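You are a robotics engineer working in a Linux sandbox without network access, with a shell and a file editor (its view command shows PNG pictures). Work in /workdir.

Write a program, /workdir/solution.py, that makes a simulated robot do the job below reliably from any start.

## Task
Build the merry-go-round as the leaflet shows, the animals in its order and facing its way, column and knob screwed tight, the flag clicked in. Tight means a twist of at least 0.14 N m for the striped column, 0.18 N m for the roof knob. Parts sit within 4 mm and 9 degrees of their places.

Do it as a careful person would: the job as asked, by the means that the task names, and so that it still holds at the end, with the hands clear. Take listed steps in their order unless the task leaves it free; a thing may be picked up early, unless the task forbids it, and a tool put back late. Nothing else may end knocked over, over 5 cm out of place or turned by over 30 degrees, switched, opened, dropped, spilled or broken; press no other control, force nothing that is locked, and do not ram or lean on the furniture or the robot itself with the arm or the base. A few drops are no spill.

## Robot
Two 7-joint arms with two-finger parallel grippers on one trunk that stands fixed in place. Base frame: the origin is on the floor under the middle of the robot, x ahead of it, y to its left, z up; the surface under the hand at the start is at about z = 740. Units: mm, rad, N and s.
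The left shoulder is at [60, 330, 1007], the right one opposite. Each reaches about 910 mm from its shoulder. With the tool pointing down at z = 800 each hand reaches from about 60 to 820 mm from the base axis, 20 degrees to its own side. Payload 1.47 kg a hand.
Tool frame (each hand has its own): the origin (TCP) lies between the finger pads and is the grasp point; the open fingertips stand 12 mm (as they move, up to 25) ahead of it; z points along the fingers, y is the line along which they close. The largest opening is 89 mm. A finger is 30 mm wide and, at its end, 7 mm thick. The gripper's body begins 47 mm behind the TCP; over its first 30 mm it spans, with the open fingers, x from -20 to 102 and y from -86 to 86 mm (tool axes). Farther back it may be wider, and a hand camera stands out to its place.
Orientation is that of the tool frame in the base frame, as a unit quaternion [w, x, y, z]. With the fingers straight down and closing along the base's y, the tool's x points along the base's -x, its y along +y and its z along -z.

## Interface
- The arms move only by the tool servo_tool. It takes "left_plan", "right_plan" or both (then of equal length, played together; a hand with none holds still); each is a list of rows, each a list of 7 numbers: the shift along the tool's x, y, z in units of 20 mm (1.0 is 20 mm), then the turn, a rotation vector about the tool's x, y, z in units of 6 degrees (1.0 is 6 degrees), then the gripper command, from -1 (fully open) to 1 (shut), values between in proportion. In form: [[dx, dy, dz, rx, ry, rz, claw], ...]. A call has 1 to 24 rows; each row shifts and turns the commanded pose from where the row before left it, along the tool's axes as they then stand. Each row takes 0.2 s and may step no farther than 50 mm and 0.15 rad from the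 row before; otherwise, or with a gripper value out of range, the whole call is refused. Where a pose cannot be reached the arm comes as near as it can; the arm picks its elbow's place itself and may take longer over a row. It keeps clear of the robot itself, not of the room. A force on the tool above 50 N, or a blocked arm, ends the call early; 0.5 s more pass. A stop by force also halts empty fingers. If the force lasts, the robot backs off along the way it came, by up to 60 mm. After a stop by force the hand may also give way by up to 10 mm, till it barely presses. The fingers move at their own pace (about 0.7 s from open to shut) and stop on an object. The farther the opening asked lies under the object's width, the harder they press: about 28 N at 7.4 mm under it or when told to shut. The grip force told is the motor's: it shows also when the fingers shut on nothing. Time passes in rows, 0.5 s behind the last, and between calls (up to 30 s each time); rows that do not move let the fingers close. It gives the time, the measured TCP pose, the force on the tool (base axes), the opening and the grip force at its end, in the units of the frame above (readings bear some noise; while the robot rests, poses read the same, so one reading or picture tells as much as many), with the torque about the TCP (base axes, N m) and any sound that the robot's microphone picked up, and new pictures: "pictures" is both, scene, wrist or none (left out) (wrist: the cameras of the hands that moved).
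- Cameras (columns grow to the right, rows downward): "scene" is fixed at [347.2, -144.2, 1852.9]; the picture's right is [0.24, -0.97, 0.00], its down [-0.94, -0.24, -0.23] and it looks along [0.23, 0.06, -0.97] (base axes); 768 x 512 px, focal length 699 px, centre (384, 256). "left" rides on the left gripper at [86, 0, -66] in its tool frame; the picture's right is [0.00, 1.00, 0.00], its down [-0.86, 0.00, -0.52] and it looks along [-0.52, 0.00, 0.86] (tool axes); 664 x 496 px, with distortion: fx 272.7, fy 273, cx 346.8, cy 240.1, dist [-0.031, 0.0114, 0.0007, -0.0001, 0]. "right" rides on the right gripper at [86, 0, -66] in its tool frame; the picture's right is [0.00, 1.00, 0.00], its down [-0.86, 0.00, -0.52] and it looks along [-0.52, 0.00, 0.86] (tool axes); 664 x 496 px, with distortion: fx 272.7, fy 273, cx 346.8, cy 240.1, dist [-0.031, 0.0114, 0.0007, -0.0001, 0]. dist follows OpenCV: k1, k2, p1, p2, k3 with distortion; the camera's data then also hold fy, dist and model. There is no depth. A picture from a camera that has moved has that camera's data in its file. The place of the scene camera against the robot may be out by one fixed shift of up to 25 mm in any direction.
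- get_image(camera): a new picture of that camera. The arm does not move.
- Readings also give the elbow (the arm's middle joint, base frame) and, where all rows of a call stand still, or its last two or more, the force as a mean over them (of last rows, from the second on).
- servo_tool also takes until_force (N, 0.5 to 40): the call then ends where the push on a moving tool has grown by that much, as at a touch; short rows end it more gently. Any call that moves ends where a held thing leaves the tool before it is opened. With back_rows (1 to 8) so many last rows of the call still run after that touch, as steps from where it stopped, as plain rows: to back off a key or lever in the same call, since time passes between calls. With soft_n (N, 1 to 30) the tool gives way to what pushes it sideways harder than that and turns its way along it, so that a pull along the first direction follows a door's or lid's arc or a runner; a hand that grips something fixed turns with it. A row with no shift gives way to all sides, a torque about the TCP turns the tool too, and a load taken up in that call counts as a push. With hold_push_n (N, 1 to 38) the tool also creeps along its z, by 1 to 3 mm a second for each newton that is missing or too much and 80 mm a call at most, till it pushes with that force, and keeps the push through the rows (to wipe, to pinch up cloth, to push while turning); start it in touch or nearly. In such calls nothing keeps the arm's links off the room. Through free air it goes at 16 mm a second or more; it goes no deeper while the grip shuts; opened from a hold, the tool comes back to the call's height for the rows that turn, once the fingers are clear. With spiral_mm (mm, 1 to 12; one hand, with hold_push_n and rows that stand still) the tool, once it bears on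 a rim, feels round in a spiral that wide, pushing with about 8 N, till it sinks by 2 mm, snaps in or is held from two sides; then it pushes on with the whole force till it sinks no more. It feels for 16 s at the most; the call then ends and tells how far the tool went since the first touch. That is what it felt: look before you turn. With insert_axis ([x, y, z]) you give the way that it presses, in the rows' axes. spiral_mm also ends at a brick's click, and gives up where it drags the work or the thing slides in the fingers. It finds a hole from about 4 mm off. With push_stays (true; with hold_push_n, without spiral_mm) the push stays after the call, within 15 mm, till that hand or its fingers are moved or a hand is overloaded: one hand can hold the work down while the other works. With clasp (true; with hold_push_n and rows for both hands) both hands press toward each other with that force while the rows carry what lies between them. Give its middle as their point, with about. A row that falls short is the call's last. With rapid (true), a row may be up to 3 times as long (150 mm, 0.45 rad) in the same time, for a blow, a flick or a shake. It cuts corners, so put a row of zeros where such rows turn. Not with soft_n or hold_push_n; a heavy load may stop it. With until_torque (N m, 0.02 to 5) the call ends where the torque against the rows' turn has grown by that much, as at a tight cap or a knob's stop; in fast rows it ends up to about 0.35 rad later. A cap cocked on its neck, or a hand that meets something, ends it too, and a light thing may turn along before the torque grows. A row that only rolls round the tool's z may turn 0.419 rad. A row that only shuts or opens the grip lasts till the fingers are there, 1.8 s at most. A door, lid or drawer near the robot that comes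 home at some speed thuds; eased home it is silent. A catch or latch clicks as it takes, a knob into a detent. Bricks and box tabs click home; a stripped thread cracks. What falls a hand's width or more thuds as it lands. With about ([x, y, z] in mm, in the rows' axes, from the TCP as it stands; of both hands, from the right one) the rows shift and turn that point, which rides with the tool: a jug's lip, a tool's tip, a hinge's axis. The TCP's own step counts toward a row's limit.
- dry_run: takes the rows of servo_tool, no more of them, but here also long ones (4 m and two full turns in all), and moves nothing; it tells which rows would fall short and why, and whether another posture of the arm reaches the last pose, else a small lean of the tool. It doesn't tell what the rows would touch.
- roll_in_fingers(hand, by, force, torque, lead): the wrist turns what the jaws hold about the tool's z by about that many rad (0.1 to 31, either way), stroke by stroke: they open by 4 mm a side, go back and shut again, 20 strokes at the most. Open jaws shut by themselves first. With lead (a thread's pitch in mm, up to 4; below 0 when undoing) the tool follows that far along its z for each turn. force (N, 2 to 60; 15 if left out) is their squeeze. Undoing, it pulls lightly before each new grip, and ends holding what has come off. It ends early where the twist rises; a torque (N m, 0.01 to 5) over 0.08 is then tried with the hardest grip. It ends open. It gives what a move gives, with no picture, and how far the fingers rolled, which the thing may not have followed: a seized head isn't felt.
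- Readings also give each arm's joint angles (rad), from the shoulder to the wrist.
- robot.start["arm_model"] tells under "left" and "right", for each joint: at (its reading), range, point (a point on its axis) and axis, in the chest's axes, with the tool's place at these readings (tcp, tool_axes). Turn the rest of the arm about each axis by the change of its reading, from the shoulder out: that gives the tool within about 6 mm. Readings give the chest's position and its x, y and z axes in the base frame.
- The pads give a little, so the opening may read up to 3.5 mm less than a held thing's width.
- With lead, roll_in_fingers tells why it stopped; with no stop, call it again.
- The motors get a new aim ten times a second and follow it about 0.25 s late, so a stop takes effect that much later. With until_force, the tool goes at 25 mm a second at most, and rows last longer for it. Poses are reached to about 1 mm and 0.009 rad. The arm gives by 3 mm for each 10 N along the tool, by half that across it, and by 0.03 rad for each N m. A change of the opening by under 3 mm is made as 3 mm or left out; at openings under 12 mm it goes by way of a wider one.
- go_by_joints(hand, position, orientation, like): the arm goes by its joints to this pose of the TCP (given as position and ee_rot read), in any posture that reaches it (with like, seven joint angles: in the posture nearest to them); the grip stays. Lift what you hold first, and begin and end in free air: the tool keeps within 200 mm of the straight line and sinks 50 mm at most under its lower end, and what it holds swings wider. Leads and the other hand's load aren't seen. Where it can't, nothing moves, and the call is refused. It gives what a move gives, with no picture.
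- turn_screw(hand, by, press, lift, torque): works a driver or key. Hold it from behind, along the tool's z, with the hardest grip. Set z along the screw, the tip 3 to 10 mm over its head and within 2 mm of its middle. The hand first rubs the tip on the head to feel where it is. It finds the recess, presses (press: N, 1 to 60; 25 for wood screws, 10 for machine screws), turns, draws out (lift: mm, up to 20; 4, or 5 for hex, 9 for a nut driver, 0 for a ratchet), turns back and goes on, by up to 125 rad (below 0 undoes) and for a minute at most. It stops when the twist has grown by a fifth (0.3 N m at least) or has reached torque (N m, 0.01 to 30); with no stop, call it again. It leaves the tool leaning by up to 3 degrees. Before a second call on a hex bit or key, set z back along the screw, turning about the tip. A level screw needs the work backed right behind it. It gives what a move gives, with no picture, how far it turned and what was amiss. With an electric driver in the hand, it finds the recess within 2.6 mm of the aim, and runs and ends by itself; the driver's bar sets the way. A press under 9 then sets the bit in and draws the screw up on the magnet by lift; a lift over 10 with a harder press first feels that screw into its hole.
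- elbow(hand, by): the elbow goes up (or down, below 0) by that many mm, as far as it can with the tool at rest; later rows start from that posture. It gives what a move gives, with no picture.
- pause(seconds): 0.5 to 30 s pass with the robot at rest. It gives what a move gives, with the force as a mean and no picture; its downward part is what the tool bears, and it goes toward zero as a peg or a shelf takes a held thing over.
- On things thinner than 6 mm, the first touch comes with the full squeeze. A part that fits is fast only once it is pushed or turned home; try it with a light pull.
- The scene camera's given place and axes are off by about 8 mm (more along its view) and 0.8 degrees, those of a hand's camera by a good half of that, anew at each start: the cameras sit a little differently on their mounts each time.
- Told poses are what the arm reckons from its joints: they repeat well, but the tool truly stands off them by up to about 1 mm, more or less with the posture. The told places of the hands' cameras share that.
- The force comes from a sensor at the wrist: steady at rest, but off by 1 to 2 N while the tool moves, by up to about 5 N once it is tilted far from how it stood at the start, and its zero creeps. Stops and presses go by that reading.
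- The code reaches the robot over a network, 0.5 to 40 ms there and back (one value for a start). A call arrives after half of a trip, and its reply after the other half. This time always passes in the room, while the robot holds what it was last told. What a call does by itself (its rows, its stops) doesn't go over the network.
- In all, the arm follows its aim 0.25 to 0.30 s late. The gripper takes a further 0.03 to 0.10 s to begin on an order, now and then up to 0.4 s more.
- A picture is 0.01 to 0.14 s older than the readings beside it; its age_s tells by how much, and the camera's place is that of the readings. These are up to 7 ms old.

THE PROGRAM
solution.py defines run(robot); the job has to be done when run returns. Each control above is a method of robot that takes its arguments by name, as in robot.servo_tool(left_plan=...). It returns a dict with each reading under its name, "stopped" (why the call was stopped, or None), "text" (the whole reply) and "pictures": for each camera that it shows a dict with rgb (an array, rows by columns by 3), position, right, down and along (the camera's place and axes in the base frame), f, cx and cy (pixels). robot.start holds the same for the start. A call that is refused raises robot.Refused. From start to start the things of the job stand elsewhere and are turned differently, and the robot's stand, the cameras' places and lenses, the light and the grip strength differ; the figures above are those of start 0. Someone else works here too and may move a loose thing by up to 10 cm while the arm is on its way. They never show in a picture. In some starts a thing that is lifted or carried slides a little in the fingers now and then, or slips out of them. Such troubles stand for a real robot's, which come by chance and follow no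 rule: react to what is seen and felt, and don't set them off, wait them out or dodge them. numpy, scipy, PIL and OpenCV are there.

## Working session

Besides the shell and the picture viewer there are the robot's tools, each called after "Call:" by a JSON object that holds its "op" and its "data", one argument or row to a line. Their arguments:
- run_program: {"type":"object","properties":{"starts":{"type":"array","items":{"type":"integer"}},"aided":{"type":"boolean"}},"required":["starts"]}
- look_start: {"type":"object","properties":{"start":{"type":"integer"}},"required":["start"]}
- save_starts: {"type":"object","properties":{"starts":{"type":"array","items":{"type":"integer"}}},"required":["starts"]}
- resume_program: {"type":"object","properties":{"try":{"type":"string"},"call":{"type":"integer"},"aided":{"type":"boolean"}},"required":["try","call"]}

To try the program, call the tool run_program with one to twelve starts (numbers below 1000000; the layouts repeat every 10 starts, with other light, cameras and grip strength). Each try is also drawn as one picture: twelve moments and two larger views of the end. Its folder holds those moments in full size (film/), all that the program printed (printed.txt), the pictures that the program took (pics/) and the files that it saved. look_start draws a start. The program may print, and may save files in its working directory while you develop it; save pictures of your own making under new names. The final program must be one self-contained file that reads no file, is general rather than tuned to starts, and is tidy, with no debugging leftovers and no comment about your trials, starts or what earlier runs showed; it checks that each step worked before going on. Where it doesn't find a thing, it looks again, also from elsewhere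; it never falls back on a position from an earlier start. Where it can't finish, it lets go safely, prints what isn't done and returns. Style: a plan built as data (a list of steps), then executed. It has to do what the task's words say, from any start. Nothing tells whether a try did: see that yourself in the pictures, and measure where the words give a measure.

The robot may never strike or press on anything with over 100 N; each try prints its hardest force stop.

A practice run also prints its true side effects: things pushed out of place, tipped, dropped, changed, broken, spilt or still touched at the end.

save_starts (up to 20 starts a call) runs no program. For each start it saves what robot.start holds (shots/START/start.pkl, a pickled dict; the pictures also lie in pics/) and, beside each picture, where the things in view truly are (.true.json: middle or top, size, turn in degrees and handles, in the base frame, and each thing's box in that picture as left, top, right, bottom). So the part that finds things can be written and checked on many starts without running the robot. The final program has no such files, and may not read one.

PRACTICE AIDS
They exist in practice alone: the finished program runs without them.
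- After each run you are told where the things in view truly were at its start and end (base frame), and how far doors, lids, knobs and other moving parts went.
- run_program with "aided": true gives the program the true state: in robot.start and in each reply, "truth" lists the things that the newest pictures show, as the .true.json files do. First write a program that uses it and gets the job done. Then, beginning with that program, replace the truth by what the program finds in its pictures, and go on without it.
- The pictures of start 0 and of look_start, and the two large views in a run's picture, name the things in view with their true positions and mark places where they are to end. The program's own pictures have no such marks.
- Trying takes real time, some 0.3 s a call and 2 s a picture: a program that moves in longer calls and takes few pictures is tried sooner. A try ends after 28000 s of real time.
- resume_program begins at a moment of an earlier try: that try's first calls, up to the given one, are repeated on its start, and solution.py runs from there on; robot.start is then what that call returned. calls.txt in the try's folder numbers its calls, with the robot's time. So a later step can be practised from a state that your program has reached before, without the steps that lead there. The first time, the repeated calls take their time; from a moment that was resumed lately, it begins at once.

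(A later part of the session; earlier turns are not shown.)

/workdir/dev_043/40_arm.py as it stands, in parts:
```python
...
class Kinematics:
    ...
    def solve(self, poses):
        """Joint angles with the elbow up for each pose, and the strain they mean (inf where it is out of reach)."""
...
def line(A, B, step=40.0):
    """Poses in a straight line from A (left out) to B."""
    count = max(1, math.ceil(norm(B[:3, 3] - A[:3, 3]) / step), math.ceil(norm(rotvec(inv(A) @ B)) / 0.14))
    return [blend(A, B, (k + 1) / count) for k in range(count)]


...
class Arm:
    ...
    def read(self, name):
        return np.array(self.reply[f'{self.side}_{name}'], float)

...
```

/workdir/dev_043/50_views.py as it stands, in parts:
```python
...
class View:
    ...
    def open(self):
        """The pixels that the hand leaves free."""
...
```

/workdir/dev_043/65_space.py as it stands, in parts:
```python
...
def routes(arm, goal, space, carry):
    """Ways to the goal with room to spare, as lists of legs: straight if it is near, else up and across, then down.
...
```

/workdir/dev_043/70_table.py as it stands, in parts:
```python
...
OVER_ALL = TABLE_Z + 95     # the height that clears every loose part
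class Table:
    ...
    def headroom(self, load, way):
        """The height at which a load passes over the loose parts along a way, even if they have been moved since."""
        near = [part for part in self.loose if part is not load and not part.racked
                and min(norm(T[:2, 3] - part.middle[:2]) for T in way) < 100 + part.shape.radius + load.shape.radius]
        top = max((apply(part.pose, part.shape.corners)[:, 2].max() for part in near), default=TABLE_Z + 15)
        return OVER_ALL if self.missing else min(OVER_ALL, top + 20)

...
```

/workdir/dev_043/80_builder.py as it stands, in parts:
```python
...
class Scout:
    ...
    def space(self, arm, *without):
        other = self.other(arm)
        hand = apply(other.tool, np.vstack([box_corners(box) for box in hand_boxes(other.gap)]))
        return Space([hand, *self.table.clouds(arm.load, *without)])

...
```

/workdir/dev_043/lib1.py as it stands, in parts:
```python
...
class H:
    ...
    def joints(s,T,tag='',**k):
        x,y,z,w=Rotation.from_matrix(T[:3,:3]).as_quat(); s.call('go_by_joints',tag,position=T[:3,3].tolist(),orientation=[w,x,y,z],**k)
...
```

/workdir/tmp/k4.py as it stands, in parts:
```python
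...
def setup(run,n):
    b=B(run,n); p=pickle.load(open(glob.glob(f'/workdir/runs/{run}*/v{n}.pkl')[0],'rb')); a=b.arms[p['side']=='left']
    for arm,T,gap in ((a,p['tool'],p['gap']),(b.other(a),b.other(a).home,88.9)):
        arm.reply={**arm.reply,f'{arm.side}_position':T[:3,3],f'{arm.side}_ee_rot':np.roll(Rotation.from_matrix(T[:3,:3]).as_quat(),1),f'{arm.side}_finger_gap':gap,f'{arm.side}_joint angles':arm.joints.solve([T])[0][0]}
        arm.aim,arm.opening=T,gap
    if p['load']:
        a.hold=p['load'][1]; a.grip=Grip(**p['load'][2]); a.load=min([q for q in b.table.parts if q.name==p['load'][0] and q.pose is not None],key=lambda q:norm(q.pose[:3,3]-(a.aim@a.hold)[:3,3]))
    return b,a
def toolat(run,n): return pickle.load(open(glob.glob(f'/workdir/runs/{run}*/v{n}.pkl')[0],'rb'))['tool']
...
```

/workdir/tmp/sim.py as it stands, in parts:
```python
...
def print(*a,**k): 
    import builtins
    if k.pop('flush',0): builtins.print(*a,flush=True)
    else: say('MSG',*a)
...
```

```bash
cd /workdir && cat dev/40_arm.py dev/75_choose.py
```

```text
# ---------------------------------------------------------------------------------------------------- the arms

class Trouble(Exception):
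    """A step did not work out; it may be tried again."""


class Dropped(Trouble):
    """A part has left the fingers."""


class Moved(Trouble):
    """A thing is no longer where it was."""


def hand_rotation(facing, tilt=0.0, toward=0.0):
    """The hand pointing down with its camera on the side `facing`, then tilted to point along the heading `toward`."""
    return rot(np.cross(level(toward), Z) * tilt) @ np.c_[level(facing), np.cross(level(facing), Z), -Z]


class Kinematics:
    """One arm's geometry, used to tell which poses it takes with ease and to sweep it from one to the next."""

    LOW = np.array([-2.9, -1.7, -1.5, 0.68, -2.2, -1.5, -2.85])
    HIGH = np.array([2.9, 1.7, 1.5, 2.9, 2.2, 2.7, 2.85])

    def __init__(self, start, side):
        model, chest = start['arm_model'][side], pose(start['chest position'], np.transpose(start['chest axes']))
        self.at = np.array(model['at'])
        self.points, self.axes = apply(chest, model['point']), unit(np.array(model['axis']) @ chest[:3, :3].T)
        self.tool = chest @ pose(model['tcp'], Rotation.from_matrix(np.transpose(model['tool_axes'])).as_matrix())
        self.shoulder = self.points[0]

    def forward(self, q):
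        """Tool poses, and the joints' places and axes, for rows of joint angles."""
        T, points, axes = np.tile(np.eye(4), (len(q), 1, 1)), [], []
        for k in range(7):
            axes.append(T[:, :3, :3] @ self.axes[k])
            points.append(T[:, :3, :3] @ self.points[k] + T[:, :3, 3])
            T[:, :3, :3] = T[:, :3, :3] @ Rotation.from_rotvec(np.outer(q[:, k] - self.at[k], self.axes[k])).as_matrix()
            T[:, :3, 3] = points[-1] - T[:, :3, :3] @ self.points[k]
        return T @ self.tool, np.stack(points, 1), np.stack(axes, 1)

    def solve(self, poses):
        """Joint angles with the elbow up for each pose, and the strain they mean (inf where it is out of reach)."""
        poses = np.array(poses)
        wrist = poses[:, :3, 3] - 247 * poses[:, :3, 2] - self.shoulder
        q = np.tile([0, 0.2, 0, 1.4, 0, 0.8, 0], (len(poses), 1))
        q[:, 0] = np.arctan2(wrist[:, 1], wrist[:, 0]) * np.sign(self.axes[0, 2])
        pull = 1e-4 * np.array([0, 0, 3, 0, 1, 0, 0])
        for damping in np.geomspace(0.1, 2e-4, 22):
            T, points, axes = self.forward(q)
            turn = Rotation.from_matrix(poses[:, :3, :3] @ T[:, :3, :3].transpose(0, 2, 1)).as_rotvec()
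            error = np.c_[(poses[:, :3, 3] - T[:, :3, 3]) / 200, turn]
            J = np.concatenate([np.cross(axes, T[:, None, :3, 3] - points) / 200, axes], 2)
            step = np.linalg.solve(J @ J.transpose(0, 2, 1) + np.diag(pull + damping),
                                   J @ error[..., None] - (pull * q)[..., None])[..., 0]
            q += step / np.maximum(1, np.abs(step).max(1, keepdims=True) / 0.6)
            q[:, :6], q[:, 6] = np.clip(q[:, :6], self.LOW[:6], self.HIGH[:6]), wrap(q[:, 6])
        strain = ((q[:, 6] / 2.6) ** 4 + (q[:, 4] / 1.6) ** 4 + q[:, 2] ** 2 + ((q[:, 3] - 1.8) / 1.1) ** 6
                  + (np.maximum(-q[:, 5] - 0.9, 0) / 0.6) ** 2 + np.clip(0.5 - q[:, 5], 0, 0.7))
        to_other_shoulder = np.linalg.norm(points[:, 5:, :2] - self.shoulder[:2] * (1, -1), axis=2).min(1)
        reached = (np.linalg.norm(error, axis=1) < 0.004) & (np.abs(q[:, 6]) < self.HIGH[6]) & (to_other_shoulder > 255)
        return q, np.where(reached, strain, np.inf)

    def sweep(self, A, B, qa, qb):
        """Poses from A to B along which the joints turn evenly."""
        shares = np.linspace(0, 1, 3 + int(np.abs(qb - qa).max() / 0.11))
        poses = self.forward(qa + np.outer(shares, qb - qa))[0]
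        first, last = inv(poses[0]) @ A, inv(poses[-1]) @ B
        return [T @ blend(first, last, share) for T, share in zip(poses[1:], shares[1:])]


def line(A, B, step=40.0):
    """Poses in a straight line from A (left out) to B."""
    count = max(1, math.ceil(norm(B[:3, 3] - A[:3, 3]) / step), math.ceil(norm(rotvec(inv(A) @ B)) / 0.14))
    return [blend(A, B, (k + 1) / count) for k in range(count)]


def trail(way, step):
    """Poses, a step apart at most, along a way (its first pose left out)."""
    return [T for A, B in zip(way, way[1:]) for T in line(A, B, step)]


class Arm:
    """One arm with its hand: the latest readings, and the calls that move it."""

    def __init__(self, robot, side):
        self.robot, self.side, self.reply = robot, side, robot.start
        self.outward = 1 if side == 'left' else -1
        self.joints = Kinematics(robot.start, side)
        self.home = pose((380, 400 * self.outward, 1100), hand_rotation(-self.outward, rad(55), -self.outward))
        self.aim = self.tool                # the commanded pose, from which rows count
        self.opening = self.gap             # the commanded gap
        self.mount = np.eye(4)              # how the camera sits off its told place
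        self.gain = None                    # the camera's colour balance
        self.load = self.grip = None        # the part in the hand, how it was taken ...
        self.hold = self.taken_from = None  # ... its pose in the tool frame, and the one it had on the table
        self.sounds = []                    # what has been heard since it was taken

    def read(self, name):
        return np.array(self.reply[f'{self.side}_{name}'], float)

    @property
    def tool(self):
        return pose(self.read('position'), Rotation.from_quat(np.roll(self.read('ee_rot'), -1)).as_matrix())

    @property
    def gap(self):
        return float(self.read('finger_gap'))

    def rows(self, poses):
        claw = float(np.clip(1 - 2 * self.opening / FULL_GAP, -1, 1))
        steps = [inv(A) @ B for A, B in zip([self.aim] + poses, poses)]
        return [[*(step[:3, 3] / 20).tolist(), *(rotvec(step) / rad(6)).tolist(), claw] for step in steps]

    def can_follow(self, poses):
        poses = poses[::-math.ceil(len(poses) / 24)][::-1]
        try:
            return 'fall short' not in self.robot.dry_run(**{f'{self.side}_plan': self.rows(poses)})['text']
        except self.robot.Refused:
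            return False

    def note(self, reply):
        self.reply = reply
        self.aim = self.tool
        self.sounds += re.findall(r'heard: (.*)', reply['text'])
        part = self.load
        if part:
            part.pose = self.tool @ self.hold
        if part and self.gap < 1.5:
            self.load = None
            part.lose()
            raise Dropped(f'the {part.name} slipped out of the fingers')
        if part and self.gap < self.grip.width - 4.5:
            self.grip, self.taken_from = replace(self.grip, width=self.gap), None
            self.hold = inv(self.tool) @ shifted(part.pose, -Z * part.shape.radius)
            raise Moved(f'the {part.name} has slid, and hangs from the fingers')

    def servo(self, poses, **options):
        self.note(self.robot.servo_tool(**{f'{self.side}_plan': self.rows(poses)}, **options))
        short = 'out of reach' in self.reply['text']
        if not (short or self.reply['stopped'] or 'hold_push_n' in options):
            self.aim = poses[-1]
        return not self.reply['stopped'] and not (short and apart(self.tool, poses[-1])[0] > 8)

    def follow(self, poses, **options):
        """Goes through the poses, gently with a load; tells whether it got to the last."""
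        poses = trail([self.aim, *poses], 20 if self.load else 48)
        return all(self.servo(poses[k:k + 24], **options) for k in range(0, len(poses), 24))

    def go(self, poses, **options):
        """Goes through poses in free air."""
        if not self.follow(poses + poses[-1:], **options):
            raise Trouble(f'the {self.side} hand was stopped on its way')

    def correct(self, goal):
        """Makes up for what the tool is off a pose that it has just been sent to."""
        self.servo([goal @ inv(self.tool) @ self.aim] * 2)

    def relax(self):
        """Takes the strain off an arm that has given way to what it pushes on."""
        if apart(self.aim, self.tool)[0] > 2.5:
            self.follow([self.tool] * 2)

    def shift(self, offset, step=40.0, **options):
        return self.follow(line(self.aim, shifted(self.aim, offset), step), **options)

    def set_gap(self, gap):
        self.opening = gap
        self.servo([self.aim])

    def do(self, control, **arguments):
        """One of the robot's own routines for this hand."""
        try:
            self.note(getattr(self.robot, control)(hand=self.side, **arguments))
        except self.robot.Refused as refusal:
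            raise Trouble(f'the {self.side} arm cannot do that: {refusal}') from None
        return self.reply['text']

    def raise_elbow(self):
        """The elbow tends to sink as the tool travels, which would in the end leave the arm in a cramped posture."""
        for _ in range(2):
            off = norm(self.read('elbow') - self.joints.forward(self.joints.solve([self.aim])[0])[1][0, 3])
            if off > 45:
                self.do('elbow', by=min(2 * off, 250))

    def swing(self, q):
        """Goes by the joints into a posture."""
        goal = self.joints.forward(q[None])[0][0]
        self.do('go_by_joints', position=goal[:3, 3].tolist(), like=q.tolist(),
                orientation=np.roll(Rotation.from_matrix(goal[:3, :3]).as_quat(), 1).tolist())

    def look(self):
        return View(self, self.robot.get_image(camera=self.side)['pictures'][self.side])


# ---------------------------------------------------------------------------------------------------- choosing a grip

HOVER = 85.0                # how far back from its grip the hand stops to look
RELEASE = 8.0               # by how much the fingers open to let go
CLEAR = 24.0                # how high over its entry a part is lined up


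@dataclass
class Site:
    """Where a part is to be put: its pose in the frame of the part that takes it, or on the table if there is none."""
    host: Part
    seat: np.ndarray
    travel: float = 0.0
    slot: int = None

    @property
    def pose(self):
        return self.seat if self.host is None else self.host.pose @ self.seat

    @property
    def above(self):
        """Where the part is lined up."""
        return shifted(self.pose, Z * (self.travel + CLEAR))

    def height(self, part):
        return part.pose[2, 3] - self.pose[2, 3]


@dataclass
class Choice:
    cost: float = math.inf
    arm: Arm = None
    part: Part = None
    grip: Grip = None
    site: Site = None
    spin: int = 0               # the degrees by which the platform has to be turned first


class Ways:
    """Short straight moves of an open hand, each from a first to a last pose, and what they cost an arm."""

    def __init__(self, arm, space, moves):
        self.arm, self.space, self.moves = arm, space, moves
        poses = [T for first, last, _ in moves for T in (first, last, backed(last, 45))] or [arm.home] * 3
        q, strain = arm.joints.solve(poses)
        self.q, self.costs = q[1::3], {}
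        self.strains = strain.reshape(-1, 3).max(1) + np.where(np.abs(q[::3] - self.q)[:, 6] > 2, np.inf, 0)

    def cost(self, k):
        if k not in self.costs:
            first, last, gap = self.moves[k]
            poses = [last, backed(last, 20), backed(last, 45), *(blend(last, first, share) for share in (0.3, 0.6, 1))]
            room = self.space.arm_room(self.arm, self.q[k:k + 1])
            for T in poses:
                room = min(room, self.space.hand_room(T, gap)) if room >= TIGHT else room
            self.costs[k] = self.strains[k] + crowding(room)
        return self.costs[k]


def grips_on(parts, final, ways=None):
    """The pairs of a part and a grip that the table leaves room for."""
    takes = [(part, grip.over_table(part.pose)) for part in parts for grip in (part.kind.grips if ways is None else ways)
             if grip.final or not final]
    return [(part, grip) for part, grip in takes if grip]


def choose(arms, space, space_after, takes, sites, failures):
    """The arm, the part, the grip and the site that go together with the least strain and the most room."""
    best = Choice()
    for arm in arms:
        picks = Ways(arm, space, [(backed(part.pose @ grip.pick, HOVER), part.pose @ grip.pick, grip.opening)
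                                  for part, grip in takes])
        usable = list(dict.fromkeys(grip for k, (_, grip) in enumerate(takes) if picks.strains[k] < math.inf))
        places = Ways(arm, space_after, [(site.above @ grip.tool, site.pose @ grip.tool, grip.width + RELEASE)
                                         for grip in usable for site in sites])
        options = []
        for k, (part, grip) in enumerate(takes):
            if picks.strains[k] < math.inf:
                extra = grip.cost + 3 * failures.count((arm, grip.name)) + max(0, -arm.outward * part.middle[1] - 60) / 100
                first = usable.index(grip) * len(sites)
                options += [(extra, k, first + n, site) for n, site in enumerate(sites)]
        for extra, k, n, site in sorted(options, key=lambda o: o[0] + picks.strains[o[1]] + places.strains[o[2]]):
            if extra + picks.strains[k] + places.strains[n] >= best.cost - 0.1:
                break
            if extra + picks.cost(k) < best.cost and extra + picks.cost(k) + places.cost(n) < best.cost:
                best = Choice(extra + picks.cost(k) + places.cost(n), arm, *takes[k], site)
    return best
```

```bash
cd /workdir && sed -n 330,350p runs/043_start102/log.txt | cut -c1-210; echo ...; sed -n 398,408p runs/043_start102/log.txt | cut -c1-210; echo ...; sed -n 460,570p runs/043_start102/log.txt | grep -v '^ *\^\|File\|^    ' | cut -c1-200; sed -n 555,568p runs/043_start102/log.txt
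```

```text
 587 == step 9 rabbit t=1299.3 cpu=380 pics=121
 587 arrange [72] rabbit -> 3.6 L (20, 180, 36, 0, 0) site(pole,3) spin 0 
 587 pick L rabbit (20, 180, 36, 0, 0)
 590  elbow r 101 [-0.6 -0.6 -0.2  2.4  0.8  1.5 -1.9]
 596  relocate v596 rabbit -> True rabbit off [-0.8  0.4 -0.5] yaw -0 tilt 0/0.0
 598  relocate v598 rabbit -> True rabbit off [-0.7  0.1 -0.1] yaw 0 tilt 0/0.1
 602 line_up L site(pole,3)
 603  track_load v603 -> (0.65,0.00) rabbit off [-0.5 -0.8  0.8] yaw 0 tilt 0/0.2
 603  lookout v603 site(pole,3) -> [480 -27 912]z[ 3  5 -8]x[4 7 6] 
 606  servo l [493.3  18.5 926.3] F [ 0.5 -1.5 -0.4] gap 20.0 left hand out of reach, approached as far as the arm can: row 19 (row 19: joint 6 at its end (1 is at the shoulder); short by 5.0 mm and 0.017 rad)
 609  dry left hand would fall short: row 1, 2, 3, 4 (row 1: joint 5, 6 at its end (1 is at the shoulder); short by 29.0 mm and 0.0 rad; another posture of the arm reaches the last pose)
 610  dry left hand would fall short: row 4, 5 (row 4: joint 5, 6 at its end (1 is at the shoulder); short by 33.0 mm and 0.0 rad; another posture of the arm reaches the last pose)
 611  dry left hand would fall short: row 1, 2, 3, 4, 5 (row 1: joint 6 at its end (1 is at the shoulder); short by 33.0 mm and 0.0 rad; another posture of the arm reaches the last pose)
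 613  unwind L
 614   go_by l [ 518.7  171.  1101.8] F [ 1.  -1.3 -0.5] gap 20.0 
 615   go_by l [ 660.9  319.7 1188.3] F [ 0.2 -1.4 -0.6] gap 20.0 
 616   !! Trouble the left arm cannot do that: it found no way there; nothing moved
 616  travel failed L [ 661  320 1188]z[ 9  2 -4]x[3 4 9] [480 -27 912]z[ 3  5 -8]x[4 7 6] [ 0.4  0.1 -0.1  1.7  2.1 -0.5 -1.6] the left arm cannot do that: it found no way there; nothing moved
 616 line_up L site(pole,3)
 617  track_load v617 -> (0.36,0.00) rabbit off [-0.3  0.  -0.3] yaw 0 tilt 34/34.2
 617  lookout v617 site(pole,3) -> [480 -26 912]z[ 3  5 -8]x[4 7 6] 
...
 665  dry left hand would fall short: row 7, 8, 9, 10, 11, 12, 13 (row 7: joint 6 at its end (1 is at the shoulder); short by 18.0 mm and 0.052 rad; another posture of the arm reaches the last pose)
 666  dry left hand would fall short: row 5, 6, 7, 8, 9, 10, 11, 12, 13 (row 5: the arm is stretched; short by 21.0 mm and 0.052 rad; another posture of the arm reaches the last pose)
 667  dry left hand would fall short: row 8, 9, 10, 11, 12, 13 (row 8: joint 6 at its end (1 is at the shoulder); short by 47.0 mm and 0.122 rad; another posture of the arm reaches the last pose)
 668  dry left hand would fall short: row 5, 6, 7, 8, 9, 10, 11, 12, 13 (row 5: the arm is stretched; short by 15.0 mm and 0.035 rad; another posture of the arm reaches the last pose)
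 669  dry left hand would fall short: row 8, 9, 10, 11, 12, 13 (row 8: joint 6 at its end (1 is at the shoulder); short by 35.0 mm and 0.087 rad; another posture of the arm reaches the last pose)
 670  dry left hand would fall short: row 5, 6, 7, 8, 9, 10, 11, 12, 13 (row 5: the arm is stretched; short by 5.0 mm and 0.017 rad; another posture of the arm reaches the last pose)
 671  dry left hand would fall short: row 5, 6, 7, 8, 9, 10, 11, 12, 13 (row 5: the arm is stretched; short by 18.0 mm and 0.052 rad; another posture of the arm reaches the last pose)
 672  dry left hand would fall short: row 11, 12, 13, 14 (row 11: joint 6 at its end (1 is at the shoulder); short by 23.0 mm and 0.035 rad; another posture of the arm reaches the last pose)
 676  unwind L
 677   !! Trouble the left arm cannot do that: it found no way there; nothing moved
 677  travel failed L [ 661  320 1188]z[ 9  2 -4]x[3 4 9] [480 -26 912]z[ 3  5 -8]x[4 7 6] [ 0.4  0.1 -0.1  1.7  2.1 -0.5 -1.6] the left arm cannot do that: it found no way there; nothing moved
...
 756 == step 10 lion t=1474.4 cpu=408 pics=139
 756 seek lion
 756  look_round [642.9 118.1 740. ] 300
 769  discover [3] -> None ([], [('lion off [-0.4 -0.2 -1.2] yaw 0 tilt 66/65.2', array([695., 108., 760.]))])
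 769  look_round [694.6 107.8 759.8] 213.18
 781  discover [3] -> None ([], [('lion off [-0.5 -0.3 -0.7] yaw 1 tilt 66/65.3', array([694., 108., 760.]))])
 781  track_toy v773 7.00 -> True platform off [-0.7 -0.8  0.4] yaw 0 tilt 0/0.2
 781 arrange [0] lion -> inf None None None spin 0 
 781 make_handy lion inf
 781  relay lion [  0   0 740]z[ 0  0 10]x[10  0  0] inf
 781  relay lion [669 110 749]z[ 9 -1  4]x[ 1 10  0] inf [  0   0 740]z[ 0  0 10]x[10  0  0]
 781  relay lion [  0   0 750]z[  0 -10   0]x[10  0  0] inf [  0   0 740]z[ 0  0 10]x[10  0  0]
 781  relay lion [  0   0 750]z[ 0 10  0]x[10  0  0] inf [  0   0 740]z[ 0  0 10]x[10  0  0]
 781  relay lion [  0   0 765]z[-10   0   2]x[ 2  0 10] inf [  0   0 740]z[ 0  0 10]x[10  0  0]
 781  relay lion [  0   0 764]z[10  0  3]x[  3   0 -10] inf [  0   0 740]z[ 0  0 10]x[10  0  0]
 781  relay lion [  0   0 794]z[ -1   0 -10]x[-10   0   1] inf [  0   0 740]z[ 0  0 10]x[10  0  0]
 781  haul lion
 781   pick L lion ('clutch', 0)
 786    relocate v786 lion -> True lion off [ 0.2 -0.6 -0.7] yaw 1 tilt 66/65.3
 788    relocate v788 lion -> True lion off [ 0.3 -0.6 -0.5] yaw 1 tilt 66/65.3
 792   set_down L site(None,None)
 792    line_up L site(None,None)
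 793     track_load v793 -> (0.54,0.02) lion off [ 0.4 -0.9  0.1] yaw 1 tilt 66/65.5
 798     track_load v798 -> (0.28,0.00) lion off [-0.8 -0.5  1. ] yaw 1 tilt 66/65.6
 799    lower L site(None,None)
 800      servo l [359.1 123.  763.2] F [ 0.5 -1.4  1.1] gap 57.6 stopped in row 9 (left hand): touch
 800     sink L site(None,None) 0.50 -> True h 0.3 F [ 0.5 -1.4  1.1]
 801    servo l [359.1 123.1 763.1] F [ 0.5 -1.5  0.4] gap 65.6 
 802 seek lion
 802  look_round [380. 120. 740.] 300
 808   elbow l 250 [ 0.8 -0.6  0.4  2.8 -0.5  0.9  1.8]
 809   elbow l 105 [ 0.8 -0.6  0.4  2.8 -0.5  0.9  1.8]
 814   elbow l 250 [ 0.3 -0.6 -0.3  2.7  0.5  1.1 -1.7]
 815   elbow l 95 [ 0.2 -0.6 -0.3  2.7  0.5  1.1 -1.7]
 817  discover [3] -> None ([], [('lion off [-1.5  0.  -0.3] yaw -0 tilt 90/90.0', array([376., 126., 750.]))])
 817  look_round [376.5 126.  749.7] 213.18
 821   elbow l 250 [ 0.8 -0.7  0.3  2.7 -0.5  1.   1.6]
 827   elbow l 250 [ 0.4 -0.7 -0.3  2.7  0.5  1.  -1.6]
 828   elbow l 93 [ 0.  -0.6 -0.1  2.7  0.7  1.1 -1.8]
 834  discover [3] -> None ([], [('lion off [-1.7 -0.2 -0.4] yaw -0 tilt 90/90.0', array([376., 126., 750.]))])
 834  track_toy v823 7.00 -> False platform off [-0.7 -0.8  0.4] yaw 0 tilt 0/0.2
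 834  track_toy v830 7.00 -> False platform off [-0.7 -0.8  0.4] yaw 0 tilt 0/0.2
 834  track_toy v834 7.00 -> False platform off [-0.7 -0.8  0.4] yaw 0 tilt 0/0.2
 834 arrange [0] lion -> inf None None None spin 0 
 834 make_handy lion inf
 834  relay lion [  0   0 740]z[ 0  0 10]x[10  0  0] inf
 834   pick L lion (63, 270, 57, 0, 0)
 839    elbow l 102 [ 0.3  0.3  0.6  2.1 -0.6  1.3 -0.4]
 840    elbow l 103 [ 0.3  0.3  0.6  2.1 -0.6  1.3 -0.4]
 841    relocate v841 lion -> True lion off [-1.   0.3 -0.1] yaw -0 tilt 90/90.0
 843    relocate v843 lion -> True lion off [-0.9 -0.1  0.1] yaw 0 tilt 90/90.0
 847   set_down L site(None,None)
 847    line_up L site(None,None)
 848     ?? SLID lion [-0.7 -3.3  0.2] down is [0.5 0.  0.8] tilt 90
 848     track_load v848 -> (0.72,0.00) lion off [-3.5 -1.2  0.2] yaw -1 tilt 90/90.0
 850     servo l [381.3 125.9 805.5] F [ 0.8 -1.3  0.4] gap 31.6 stopped in row 4 (left hand): the held thing left the tool
 850     travel failed L [381 126 806]z[ 0  6 -8]x[ 1 -8 -6] [376 103 790]z[ 0  8 -5]x[0 5 8] [ 0.3  0.3  0.6  2.2 -0.6  1.2 -0.2] the lion has slid, and hangs from the fingers
 850     !! Moved the lion has slid, and hangs from the fingers
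 850 arrange [3] lion -> inf None None None spin 0 
 850 make_handy lion inf
 850  relay lion [  0   0 740]z[ 0  0 10]x[10  0  0] inf
 850   pick L lion (63, 270, 57, 0, 0)
 850 !! Error Traceback (most recent call last):
TypeError: 'NoneType' object is not subscriptable

 850 recover
 850  let_down L
 851 arrange [3] lion -> inf None None None spin 0 
 851 make_handy lion inf
 851  relay lion [  0   0 740]z[ 0  0 10]x[10  0  0] inf
 851   pick R lion (63, 270, 57, 0, 0)
 852 !! Error Traceback (most recent call last):
  File "solution.py", line 457, in set_gap
    self.servo([self.aim])
    ~~~~~~~~~~^^^^^^^^^^^^
  File "solution.py", line 2571, in servo
    rng = np.random.default_rng(int(arm.taken_from[0, 3] * 100))
                                    ~~~~~~~~~~~~~~^^^^^^
TypeError: 'NoneType' object is not subscriptable

 850 recover
 850  let_down L
 851 arrange [3] lion -> inf None None None spin 0 
 851 make_handy lion inf
 851  relay lion [  0   0 740]z[ 0  0 10]x[10  0  0] inf
 851   pick R lion (63, 270, 57, 0, 0)
```

```bash
cd /workdir && cat dev/65_space.py; sed -n 150,223p dev/45_parts.py
```

```text
# ---------------------------------------------------------------------------------------------------- keeping clear

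AMPLE = 30.0                # more room than this makes no difference
TIGHT = 4.5                 # less room than this will not do; the fingertips, best known, count 4 mm more than they have
ALLOWANCE = np.where(np.arange(len(hand_boxes(0))) < 4, 4.0, 0.0)
FLOORS = (885, 950, 1010, 1070, 840)        # heights at which a hand may cross the table, the best first


def crowding(room):
    """The cost of having only so much room."""
    return math.inf if room < TIGHT else 8 / room - 8 / AMPLE


def depths(outline, points):
    """How deep, seen from above, each of the points lies inside the convex hull of an outline."""
    sides = ConvexHull(outline).equations
    return -(points[:, :2] @ sides[:, :2].T + sides[:, 2]).max(1)


class Space:
    """The things that a hand, its arm and its load have to keep clear of."""

    def __init__(self, clouds):
        self.points = np.vstack(clouds)
        self.tree = cKDTree(self.points)

    def hand_room(self, T, gap):
        if (lowest(T, gap) + ALLOWANCE).min() < TABLE_Z + TIGHT + 0.5:
            return 0.0
        boxes, points = hand_boxes(gap), T[:3, :3].T @ self.points.T + inv(T)[:3, 3:]
        near = (points > boxes.min((0, 1))[:, None] - AMPLE) & (points < boxes.max((0, 1))[:, None] + AMPLE)
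        return min(AMPLE, (box_distances(boxes, points.compress(near.all(0), 1)) + ALLOWANCE).min())

    def part_room(self, part, T):
        """Where the part touches something, this is the further below 0 the more of it does."""
        distances = self.tree.query(apply(T, part.shape.cloud), distance_upper_bound=AMPLE)[0]
        return min(AMPLE, distances.min()) - 0.2 * (distances < 3).sum()

    def arm_room(self, arm, q):
        """For the forearm and the wrist, taken as a chain of balls."""
        elbow, wrist, flange = arm.joints.forward(np.array(q))[1][:, [3, 5, 6]].transpose(1, 0, 2)
        balls = np.vstack([wrist + share * (end - wrist) for end in (elbow, flange) for share in (0, 0.25, 0.5, 0.75)])
        return min(AMPLE, self.tree.query(balls, distance_upper_bound=100)[0].min() - 60, balls[:, 2].min() - TABLE_Z - 60)

    def rooms(self, arm, way, q=None):
        """The room that the arm, as it is now and with what it holds, has here and there all along a way."""
        for T in [way[0], *trail(way, 14)][::-1]:
            yield self.hand_room(T, arm.gap)
            if arm.load:
                yield min(self.part_room(arm.load, T @ arm.hold), underside(arm, T) - TABLE_Z) + 4
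        yield self.arm_room(arm, arm.joints.solve(way)[0] if q is None else q)

    def room(self, arm, T):
        return min(self.rooms(arm, [T]))

    def lets_pass(self, arm, way, need, q=None):
        return all(room > need for room in self.rooms(arm, way, q))


def underside(arm, T):
    """The height of the lowest point of the hand and its load."""
    load = apply(T @ arm.hold, arm.load.shape.corners)[:, 2].min() if arm.load else math.inf
    return min(lowest(T, arm.gap).min(), load)


def ways_up(arm, T, floor, space):
    """Poses with the hand and its load above the floor that have a free straight way to the pose T."""
    need, inward = min(15, space.room(arm, T) - 1.5), heading(arm.joints.shoulder - T[:3, 3])
    vias = [shifted(T, Z * max(0, floor - underside(arm, T)) + pull * level(inward + rad(side)))
            for pull, side in ((0, 0), (60, 0), (-60, 0), (130, 0), (80, 55), (80, -55), (-130, 0), (220, 0))]
    for via, strain in zip(vias, arm.joints.solve(vias)[1]):
        if strain < 6 and space.lets_pass(arm, [T, *line(T, via)], need):
            yield via


def crossings(arm, A, B):
    """Ways from A to B, with their postures. The joints turn evenly; but a load goes straight and rises late if it can."""
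    roll, (qa, qb) = arm.read('joint angles')[6], arm.joints.solve([A, B])[0]
    qa[6] = roll + wrap(qa[6] - roll)
    sweep = arm.joints.sweep(A, B, qa, qb)
    shares, (low, high) = np.linspace(0, 1, len(sweep) + 1)[1:], (underside(arm, T) for T in (A, B))
    straight = [pose(blend(A, B, share)[:3, 3], T[:3, :3]) for T, share in zip(sweep, shares)]
    for lateness, track in itertools.product((4, 2, 1) if arm.load else (), (straight, sweep)):
        way = [shifted(T, Z * (low + (high - low) * share ** lateness - underside(arm, T))) for T, share in zip(track, shares)]
        postures, strains = arm.joints.solve(way)
        if strains.max() < 8 and np.abs(np.diff([qa, *postures], axis=0)).max() < 0.35:
            yield way, postures
    yield sweep, qa + np.outer(shares, qb - qa)


def routes(arm, goal, space, carry):
    """Ways to the goal with room to spare, as lists of legs: straight if it is near, else up and across, then down.

    A load may slip, so it sets out at one of the low heights in `carry` if there is room for that.
    """
    start = arm.aim
    distance, angle = apart(start, goal)

    def need(most, *ends):
        return np.clip(min(space.room(arm, T) for T in ends) - 1.5, TIGHT - 1.5, most)

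    if distance < 200 and angle < 0.5 and space.lets_pass(arm, [start, *line(start, goal)], need(15, start, goal)):
        yield [line(start, goal)]
    A = B = None
    for low, high in [*itertools.product(carry, (*carry[:1], *FLOORS[:3])), *zip(FLOORS, FLOORS)]:
        A, B = next(ways_up(arm, start, low, space), A), next(ways_up(arm, goal, high, space), B)
        if A is None or B is None or space.room(arm, A) < 13:
            continue
        least = need(20, A, B)
        for across, q in crossings(arm, A, B):
            high_enough = min(underside(arm, T) for T in across) > min(865, low - 10)
            if high_enough and space.lets_pass(arm, [A, *across], least, q):
                yield [line(start, A) + [A] + across] + [line(B, goal)] * (apart(B, goal)[0] > 1)
        return [self.resting(up) for up in (*self.kind.rests, *(() if self.lost_at is None else self.kind.falls))]

    def strayed(self, T):
        """Whether it is farther from the pose T than a second measuring would account for."""
        return norm(self.middle - apply(T, self.heart)) > 15 or apart(T, self.pose)[1] > 0.3

    def lose(self):
        if self.pose is not None:
            self.lost_at = np.r_[self.middle[:2], TABLE_Z]
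        self.pose, self.built, self.slot, self.turns = None, False, None, 0.0

    def resting(self, up):
        """A pose in which it rests on the table with its own direction `up` pointing up."""
        R = rot(turn_between(up, Z))
        return pose((0, 0, TABLE_Z - (self.shape.corners @ R[2]).min() + (self.kind.lift if up[2] > 0.99 else 0)), R)

    def ups(self):
        """Directions of its own, spread over all that make a difference to how it looks when they point up."""
        if self.kind.period == ONE_WAY:
            return [level(2.4 * k) * math.sqrt(1 - z * z) + Z * z for k, z in enumerate(np.linspace(-0.98, 0.98, 50))]
        return [level(roll) * math.sin(angle) + Z * math.cos(angle)
                for roll in {0, self.kind.period / 2} for angle in np.linspace(0.01, 3.13, 13)]

    def moved(self, T, point, yaw=0.0):
        """The pose T, turned about the vertical and slid along the table till the part's middle is over the point."""
        heart = apply(T, self.heart)
        return shifted(turned(T, Z * yaw, heart), np.r_[point[:2] - heart[:2], 0])

    def yaws(self, T):
        """The turns about the vertical by which it would look different from what it does at the pose T."""
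        period = self.kind.period if abs(T[2, 2]) > 0.98 else ONE_WAY
        count = {ROUND: 1, SQUARE: 13}.get(period, 24)
        return wrap(np.arange(count) * period / count, period or 1)

    def handles(self):
        """The direction in which it is longest, and points along that by which to shift it, each with its cost."""
        cloud = apply(self.pose, self.shape.cloud)
        along = np.linalg.svd(cloud - cloud.mean(0), full_matrices=False)[2][0]
        return along, [(cloud.mean(0) + along * share * self.extents[2], 2 * abs(share)) for share in (0, 0.27, -0.27)]

    def clutches(self):
        """Rough grips on it, whichever way it lies; they are good enough to carry it to a better place."""
        found, cloud, (along, handles) = [], apply(self.pose, self.shape.cloud), self.handles()
        for (spot, cost), turn, tilt in itertools.product(handles, range(0, 360, 18), (0, 25, 42, 55, -25)):
            facing = heading(along) + rad(turn)
            R = hand_rotation(facing, rad(tilt), facing)
            bottom = cloud[np.abs((cloud - spot) @ level(facing)) < 22, 2].min() + 2
            for height in sorted({bottom, max(bottom, spot[2] - 6)}):
                tips = pose(np.r_[spot[:2], height + 15.5 * abs(R[2, 0])] + 8 * np.sign(tilt) * level(facing), R)
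                x, y, z = apply(inv(tips), cloud).T
                sure, swept = y[(np.abs(x) < 12) & (z < -2)], y[(np.abs(x) < 19) & (z < 3)]
                if len(sure) > 10 and 8 < np.ptp(sure) < FULL_GAP:
                    middle, width = (sure.min() + sure.max()) / 2, round(np.ptp(sure))
                    opening, tips = 2 * np.abs(swept - middle).max() + 13, inv(self.pose) @ tips @ pose(Y * middle)
                    tool, slack = backed(tips, fingertip(width)), opening - 13 - width
                    found.append(Grip(('clutch', turn % 180), tool, tool, tips[:3, 3], width, opening, 3,
                                      cost + (tilt / 35) ** 2 + width / 15 + slack / 8 + (height > bottom), False))
        return [grip for grip in found if grip.opening < FULL_GAP]

    def presses(self, space):
        """Poses of the shut fingertips just over it, leaning any way; pressed down, they can drag it along the table."""
        found, cloud = [], apply(self.pose, self.shape.cloud)
        leans = [(0, 0), (25, 0), (25, 180), (45, 0), (62, 0), (20, 90), (20, -90), (38, 90), (38, -90), (45, 45), (45, -45)]
        for (spot, cost), facing, (tilt, side) in itertools.product(self.handles()[1], range(0, 360, 30), leans):
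            top = (cloud[:, 2] - 5 * np.maximum(np.linalg.norm((cloud - spot)[:, :2], axis=1) - 8, 0)).max()
            R = hand_rotation(rad(facing), rad(tilt), rad(facing + side))
            tip = np.r_[np.sign(R[2, :2].round(3)) * (-14, -6), fingertip(0)]
            touch = pose(np.r_[spot[:2], top] - R @ tip, R)
            T, room = inv(self.pose) @ shifted(touch, Z * 7), space.hand_room(touch, 0)
            if room > 7:
                found.append(Grip(('press',), T, T, self.heart, 0, 0, 0, cost + 1.5 + 16 / room + tilt / 60, False))
        return found
```

```bash
cd /workdir && ls runs/043_start102 | grep -v '^v[0-9]' | head -30; sed -n 600,617p runs/043_start102/calls.txt | cut -c1-200; sed -n 408,460p runs/043_start102/log.txt | grep -v dry | cut -c1-200
```

```text
calls.txt
film
film.png
log.txt
pics
printed.txt
solution.py
state0.pkl
state1.pkl
state10.pkl
state2.pkl
state3.pkl
state4.pkl
state5.pkl
state6.pkl
state7.pkl
state8.pkl
state9.pkl
600 1321.7 s servo_tool
601 1322.6 s servo_tool
602 1324.7 s servo_tool
603 1324.7 s get_image
604 1325.5 s dry_run
605 1330.9 s servo_tool
606 1336.1 s servo_tool
607 1336.2 s dry_run
608 1337.1 s servo_tool
609 1337.3 s dry_run
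610 1337.3 s dry_run
611 1337.3 s dry_run
612 1337.3 s dry_run
613 1340.3 s servo_tool
614 1341.6 s go_by_joints
615 1343.9 s go_by_joints
616 1344.0 s get_image
617 1344.6 s dry_run
 677  travel failed L [ 661  320 1188]z[ 9  2 -4]x[3 4 9] [480 -26 912]z[ 3  5 -8]x[4 7 6] [ 0.4  0.1 -0.1  1.7  2.1 -0.5 -1.6] the left arm cannot do that: it found no way there; nothing moved
 677 recover
 677  put_back L
 677   set_down L site(None,None)
 677    line_up L site(None,None)
 678     track_load v678 -> (0.35,0.01) rabbit off [-0.3 -0.1 -0.2] yaw 1 tilt 34/34.3
 683     track_load v683 -> (0.36,0.00) rabbit off [-0.8 -0.5  0.9] yaw 0 tilt 0/0.3
 684    lower L site(None,None)
 685      servo l [613.4 415.6 785.9] F [ 0.6 -1.4 -0.2] gap 20.0 stopped in row 9 (left hand): touch
 685     sink L site(None,None) 0.50 -> True h 0.4 F [ 0.6 -1.4 -0.2]
 686    servo l [613.2 415.7 785.9] F [ 0.4 -1.5 -0.3] gap 30.4 
 687 seek rabbit
 687  look_round [623.3 416.1 740. ] 300
 690   elbow l 250 [-0.8  0.4  0.9  1.7  2.7 -0.8 -2.7]
 691   elbow l 250 [-0.6  0.3  0.5  1.7  2.9 -0.8 -2.9]
 695   elbow l 250 [ 0.2  0.5  0.3  1.7  2.3 -1.1 -1.2]
 696   elbow l 250 [ 0.2  0.5  0.3  1.7  2.3 -1.1 -1.2]
 705   unwind L
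 706    go_by l [ 597.5  350.  1084.8] F [ 0.6 -1.7 -0.4] gap 30.4 
 707    go_by l [ 680.8  461.4 1185.4] F [ 0.7 -1.2 -0.8] gap 30.4 
 708    go_by l [ 668.1  493.1 1236.2] F [ 0.5 -1.4 -0.5] gap 30.4 
 709    go_by l [ 566.6  466.1 1185.6] F [ 0.6 -1.4 -0.5] gap 30.4 
 710    go_by l [ 380.1  399.8 1099.9] F [ 0.4 -1.6 -0.7] gap 30.4 
 713  discover [3] -> None ([], [('rabbit off [-0.8 -0.1 -1. ] yaw -1 tilt 0/0.0', array([624., 416., 773.])), ('lion off [ 0.  -0.1 -1.7] yaw 3 tilt 66/68.8', array([695., 108., 759.]))])
 713  look_round [624.2 415.9 773. ] 213.44
 726  discover [3] -> None ([], [('rabbit off [-0.4 -0.3 -1.2] yaw -0 tilt 0/0.1', array([625., 416., 773.])), ('lion off [ 0.  -0.1 -1.7] yaw 3 tilt 66/68.8', array([695., 108., 759.]))])
 726  track_toy v717 7.00 -> False platform off [0.4 0.5 0.4] yaw -0 tilt 0/0.2
 726  track_toy v721 7.00 -> False platform off [0.4 0.5 0.4] yaw -0 tilt 0/0.2
 726  track_toy v726 7.00 -> False platform off [0.4 0.5 0.4] yaw -0 tilt 0/0.2
 726 arrange [72] rabbit -> 5.4 L (20, 180, 36, -22, 0) site(pole,3) spin 0 
 726 pick L rabbit (20, 180, 36, -22, 0)
 730  relocate v730 rabbit -> True rabbit off [-1.1  0.1 -0.9] yaw -0 tilt 0/0.1
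 732  relocate v732 rabbit -> True rabbit off [-0.5 -0.3 -0.5] yaw -0 tilt 0/0.1
 736 line_up L site(pole,3)
 737  track_load v737 -> (0.99,0.01) rabbit off [-0.1 -0.6 -0.1] yaw 0 tilt 0/0.5
 737  lookout v737 site(pole,3) -> [480 -27 911]z[ 3  5 -8]x[4 7 6] 
 742  track_load v742 -> (0.45,0.00) rabbit off [-0.1 -0.5  0.7] yaw 0 tilt 0/0.6
 742  track_toy v742 -> True platform off [ 0.1 -0.2  0.4] yaw -0 tilt 0/0.2
 742  track_upright v742 pole -> 0.78 pole off [-0.8 -0.  -0.1] yaw -0 tilt 1/0.2
 746  track_toy v746 7.00 -> True platform off [ 0.1 -0.2  0.4] yaw -0 tilt 0/0.2
 746  track_load v746 -> (0.11,0.00) rabbit off [-0.3  0.   0.7] yaw -0 tilt 1/0.4
 746 enter L site(pole,3) rabbit
 750  sink L site(pole,3) 63 -> True h 61.7 F [ 0.5 -1.4 -0.2]
 750 lower L site(pole,3)
 752  sink L site(pole,3) 0.50 -> True h 0.2 F [ 0.  -0.8  2.7]
 755 confirm L rabbit
 756  track_toy v756 -> True platform off [-0.7 -0.8  0.4] yaw 0 tilt 0/0.2
 756  track_upright v756 rabbit -> 0.84 rabbit off [-0.6 -0.7 -0.7] yaw 1 tilt 1/0.2
 756 == step 10 lion t=1474.4 cpu=408 pics=139
```

```bash
cd /workdir && cat > tmp/n2.py <<'EOF'
exec(open('/workdir/tmp/k4.py').read().rsplit("if __name",1)[0])
run,n,m='043_start102',603,742
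b,a=setup(run,n); sp=b.space(a); goal=toolat(run,m)
carry=sorted({b.table.headroom(a.load,line(a.aim,goal)),OVER_ALL})
legs=next(routes(a,goal,sp,carry),None)
way=[a.aim]+sum(legs,[])
q,s=a.joints.solve(way)
for T,qq,ss in zip(way,q,s): print(T[:3,3].round(),qq.round(2),round(ss,1))
EOF
OMP_NUM_THREADS=1 python3 tmp/n2.py
```

```text
[613. 415. 810.] [-0.44  0.4   0.23  2.39 -0.2  -0.25 -0.03] 0.8
[613. 415. 845.] [-0.57  0.31  0.37  2.4  -0.12 -0.16 -0.1 ] 0.8
[613. 415. 845.] [-0.57  0.31  0.37  2.4  -0.12 -0.16 -0.1 ] 0.8
[606. 395. 847.] [-0.55  0.27  0.44  2.4   0.16 -0.08 -0.26] 0.8
[600. 375. 850.] [-0.33  0.22  0.29  2.38  0.46  0.01 -0.43] 0.6
[594. 355. 852.] [-0.15  0.19  0.14  2.39  0.42  0.08 -0.31] 0.5
[588. 335. 855.] [-0.06  0.16  0.07  2.39  0.31  0.15 -0.13] 0.4
[582. 315. 858.] [0.   0.14 0.03 2.38 0.2  0.22 0.04] 0.3
[575. 295. 861.] [0.06 0.13 0.01 2.37 0.1  0.28 0.2 ] 0.2
[569. 275. 864.] [ 0.11  0.12 -0.    2.35  0.02  0.35  0.35] 0.2
[563. 255. 867.] [ 0.16  0.11 -0.01  2.32 -0.05  0.42  0.49] 0.1
[557. 235. 871.] [ 0.21  0.11 -0.01  2.3  -0.11  0.49  0.63] 0.0
[551. 215. 874.] [ 0.27  0.11 -0.02  2.26 -0.17  0.56  0.76] 0.0
[544. 195. 878.] [ 0.33  0.12 -0.02  2.23 -0.21  0.63  0.89] 0.0
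[538. 175. 882.] [ 0.39  0.13 -0.02  2.19 -0.26  0.7   1.02] 0.0
[532. 154. 886.] [ 0.45  0.15 -0.03  2.14 -0.3   0.77  1.14] 0.0
[526. 134. 891.] [ 0.51  0.17 -0.03  2.1  -0.33  0.84  1.26] 0.1
[520. 114. 895.] [ 0.58  0.19 -0.04  2.04 -0.36  0.91  1.38] 0.1
[514.  94. 900.] [ 0.64  0.22 -0.04  1.99 -0.39  0.98  1.5 ] 0.1
[507.  74. 905.] [ 0.71  0.25 -0.05  1.93 -0.42  1.05  1.61] 0.2
[501.  54. 910.] [ 0.77  0.29 -0.05  1.87 -0.45  1.12  1.72] 0.2
[495.  34. 915.] [ 0.83  0.33 -0.06  1.8  -0.47  1.19  1.83] 0.3
[489.  14. 920.] [ 0.89  0.38 -0.07  1.73 -0.5   1.26  1.94] 0.3
[483.  -6. 925.] [ 0.95  0.43 -0.07  1.65 -0.52  1.33  2.04] 0.4
[476. -26. 930.] [ 1.01  0.48 -0.08  1.57 -0.54  1.4   2.15] 0.5
[476. -26. 910.] [ 1.01  0.5  -0.09  1.6  -0.55  1.36  2.17] 0.5
```

```bash
cd /workdir && awk '/== step 8/{f=1} f' runs/043_start100/log.txt | grep -v 'elbow\|dry\|track_' | cut -c1-170 | head -70
```

```text
 387 == step 8 elephant t=755.3 cpu=113 pics=83
 387 arrange [72] elephant -> inf None None None spin 0 
 387 make_handy elephant inf
 387  relay elephant [  0   0 740]z[ 0  0 10]x[10  0  0] inf
 387   pick L elephant (20, 0, 18, 0, 14)
 394    relocate v394 elephant -> True elephant off [-1.1 -1.   0.9] yaw -1 tilt 0/0.0
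 396    relocate v396 elephant -> True elephant off [-1.1 -0.8  1.3] yaw -1 tilt 0/0.0
 400   set_down L site(None,None)
 400    line_up L site(None,None)
 407    lower L site(None,None)
 408      servo l [392.  152.8 787.2] F [-0.4  0.5 -0.1] gap 20.1 stopped in row 12 (left hand): touch
 408     sink L site(None,None) 0.50 -> True h 0.9 F [-0.4  0.5 -0.1]
 409    servo l [392.  152.8 787.2] F [-0.5  0.3 -0.6] gap 38.4 
 410 arrange [72] elephant -> inf None None None spin 0 
 410 make_handy elephant inf
 410  relay elephant [  0   0 740]z[ 0  0 10]x[10  0  0] inf
 410   pick L elephant (20, 0, 18, 0, 0)
 414    relocate v414 elephant -> True elephant off [-1.1 -0.4  0.5] yaw 0 tilt 0/0.0
 416    relocate v416 elephant -> True elephant off [-1.  -0.7  0.7] yaw 0 tilt 0/0.0
 420   set_down L site(None,None)
 420    line_up L site(None,None)
 425    lower L site(None,None)
 426      servo l [393.1 153.4 786.8] F [-0.4  0.  -0.1] gap 20.1 stopped in row 10 (left hand): touch
 426     sink L site(None,None) 0.50 -> True h 0.3 F [-0.4  0.  -0.1]
 427    servo l [393.1 153.5 786.8] F [-0.1  0.3 -0.5] gap 29.6 
 428 arrange [72] elephant -> inf None None None spin 0 
 428 make_handy elephant inf
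 428  relay elephant [  0   0 740]z[ 0  0 10]x[10  0  0] inf
 428   pick L elephant (20, 0, 18, 0, 0)
 432    relocate v432 elephant -> True elephant off [-0.6 -0.7  0.6] yaw -1 tilt 0/0.0
 434    relocate v434 elephant -> True elephant off [-0.7 -0.7  0.8] yaw -0 tilt 0/0.0
 438   set_down L site(None,None)
 438    line_up L site(None,None)
 443    lower L site(None,None)
 444      servo l [392.8 154.1 787.1] F [-0.6  0.   0.3] gap 20.1 stopped in row 10 (left hand): touch
 444     sink L site(None,None) 0.50 -> True h 0.3 F [-0.6  0.   0.3]
 445    servo l [392.8 154.1 787.1] F [-0.3  0.1  0.1] gap 29.6 
 446 arrange [72] elephant -> inf None None None spin 0 
 446 make_handy elephant inf
 446  relay elephant [  0   0 740]z[ 0  0 10]x[10  0  0] inf
 446   pick L elephant (20, 0, 18, 0, 0)
 450    relocate v450 elephant -> True elephant off [-0.6 -0.3  0.7] yaw -0 tilt 0/0.0
 452    relocate v452 elephant -> True elephant off [-0.4 -0.8  0.9] yaw 0 tilt 0/0.0
 456   set_down L site(None,None)
 456    line_up L site(None,None)
 461    lower L site(None,None)
 462      servo l [392.8 152.7 787.5] F [-0.1 -0.1 -0.2] gap 20.1 stopped in row 9 (left hand): touch
 462     sink L site(None,None) 0.50 -> True h 0.4 F [-0.1 -0.1 -0.2]
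 463    servo l [392.8 152.7 787.5] F [-0.1 -0.1  0. ] gap 29.6 
 464 arrange [72] elephant -> inf None None None spin 0 
 464 make_handy elephant inf
 464  relay elephant [  0   0 740]z[ 0  0 10]x[10  0  0] inf
 464   pick L elephant (20, 0, 18, 0, 0)
 468    relocate v468 elephant -> True elephant off [-1.   0.1  0.7] yaw 0 tilt 0/0.0
 470    relocate v470 elephant -> True elephant off [-0.8 -0.   0.8] yaw 0 tilt 0/0.0
 474   set_down L site(None,None)
 474    line_up L site(None,None)
 479    lower L site(None,None)
 480      servo l [393.1 153.9 786.9] F [-0.4 -0.3  0.1] gap 20.1 stopped in row 10 (left hand): touch
 480     sink L site(None,None) 0.50 -> True h 0.8 F [-0.4 -0.3  0.1]
 481    servo l [393.1 153.9 786.9] F [-0.3 -0.1 -0.4] gap 29.6 
 482 arrange [72] elephant -> inf None None None spin 0 
 482 make_handy elephant inf
 482  relay elephant [  0   0 740]z[ 0  0 10]x[10  0  0] inf
 482   pick L elephant (20, 0, 18, 0, 0)
 486    relocate v486 elephant -> True elephant off [-0.8 -0.8  0.7] yaw 0 tilt 0/0.0
 488    relocate v488 elephant -> True elephant off [-1.  -0.9  0.9] yaw 0 tilt 0/0.0
 492   set_down L site(None,None)
 492    line_up L site(None,None)
 497    lower L site(None,None)
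```

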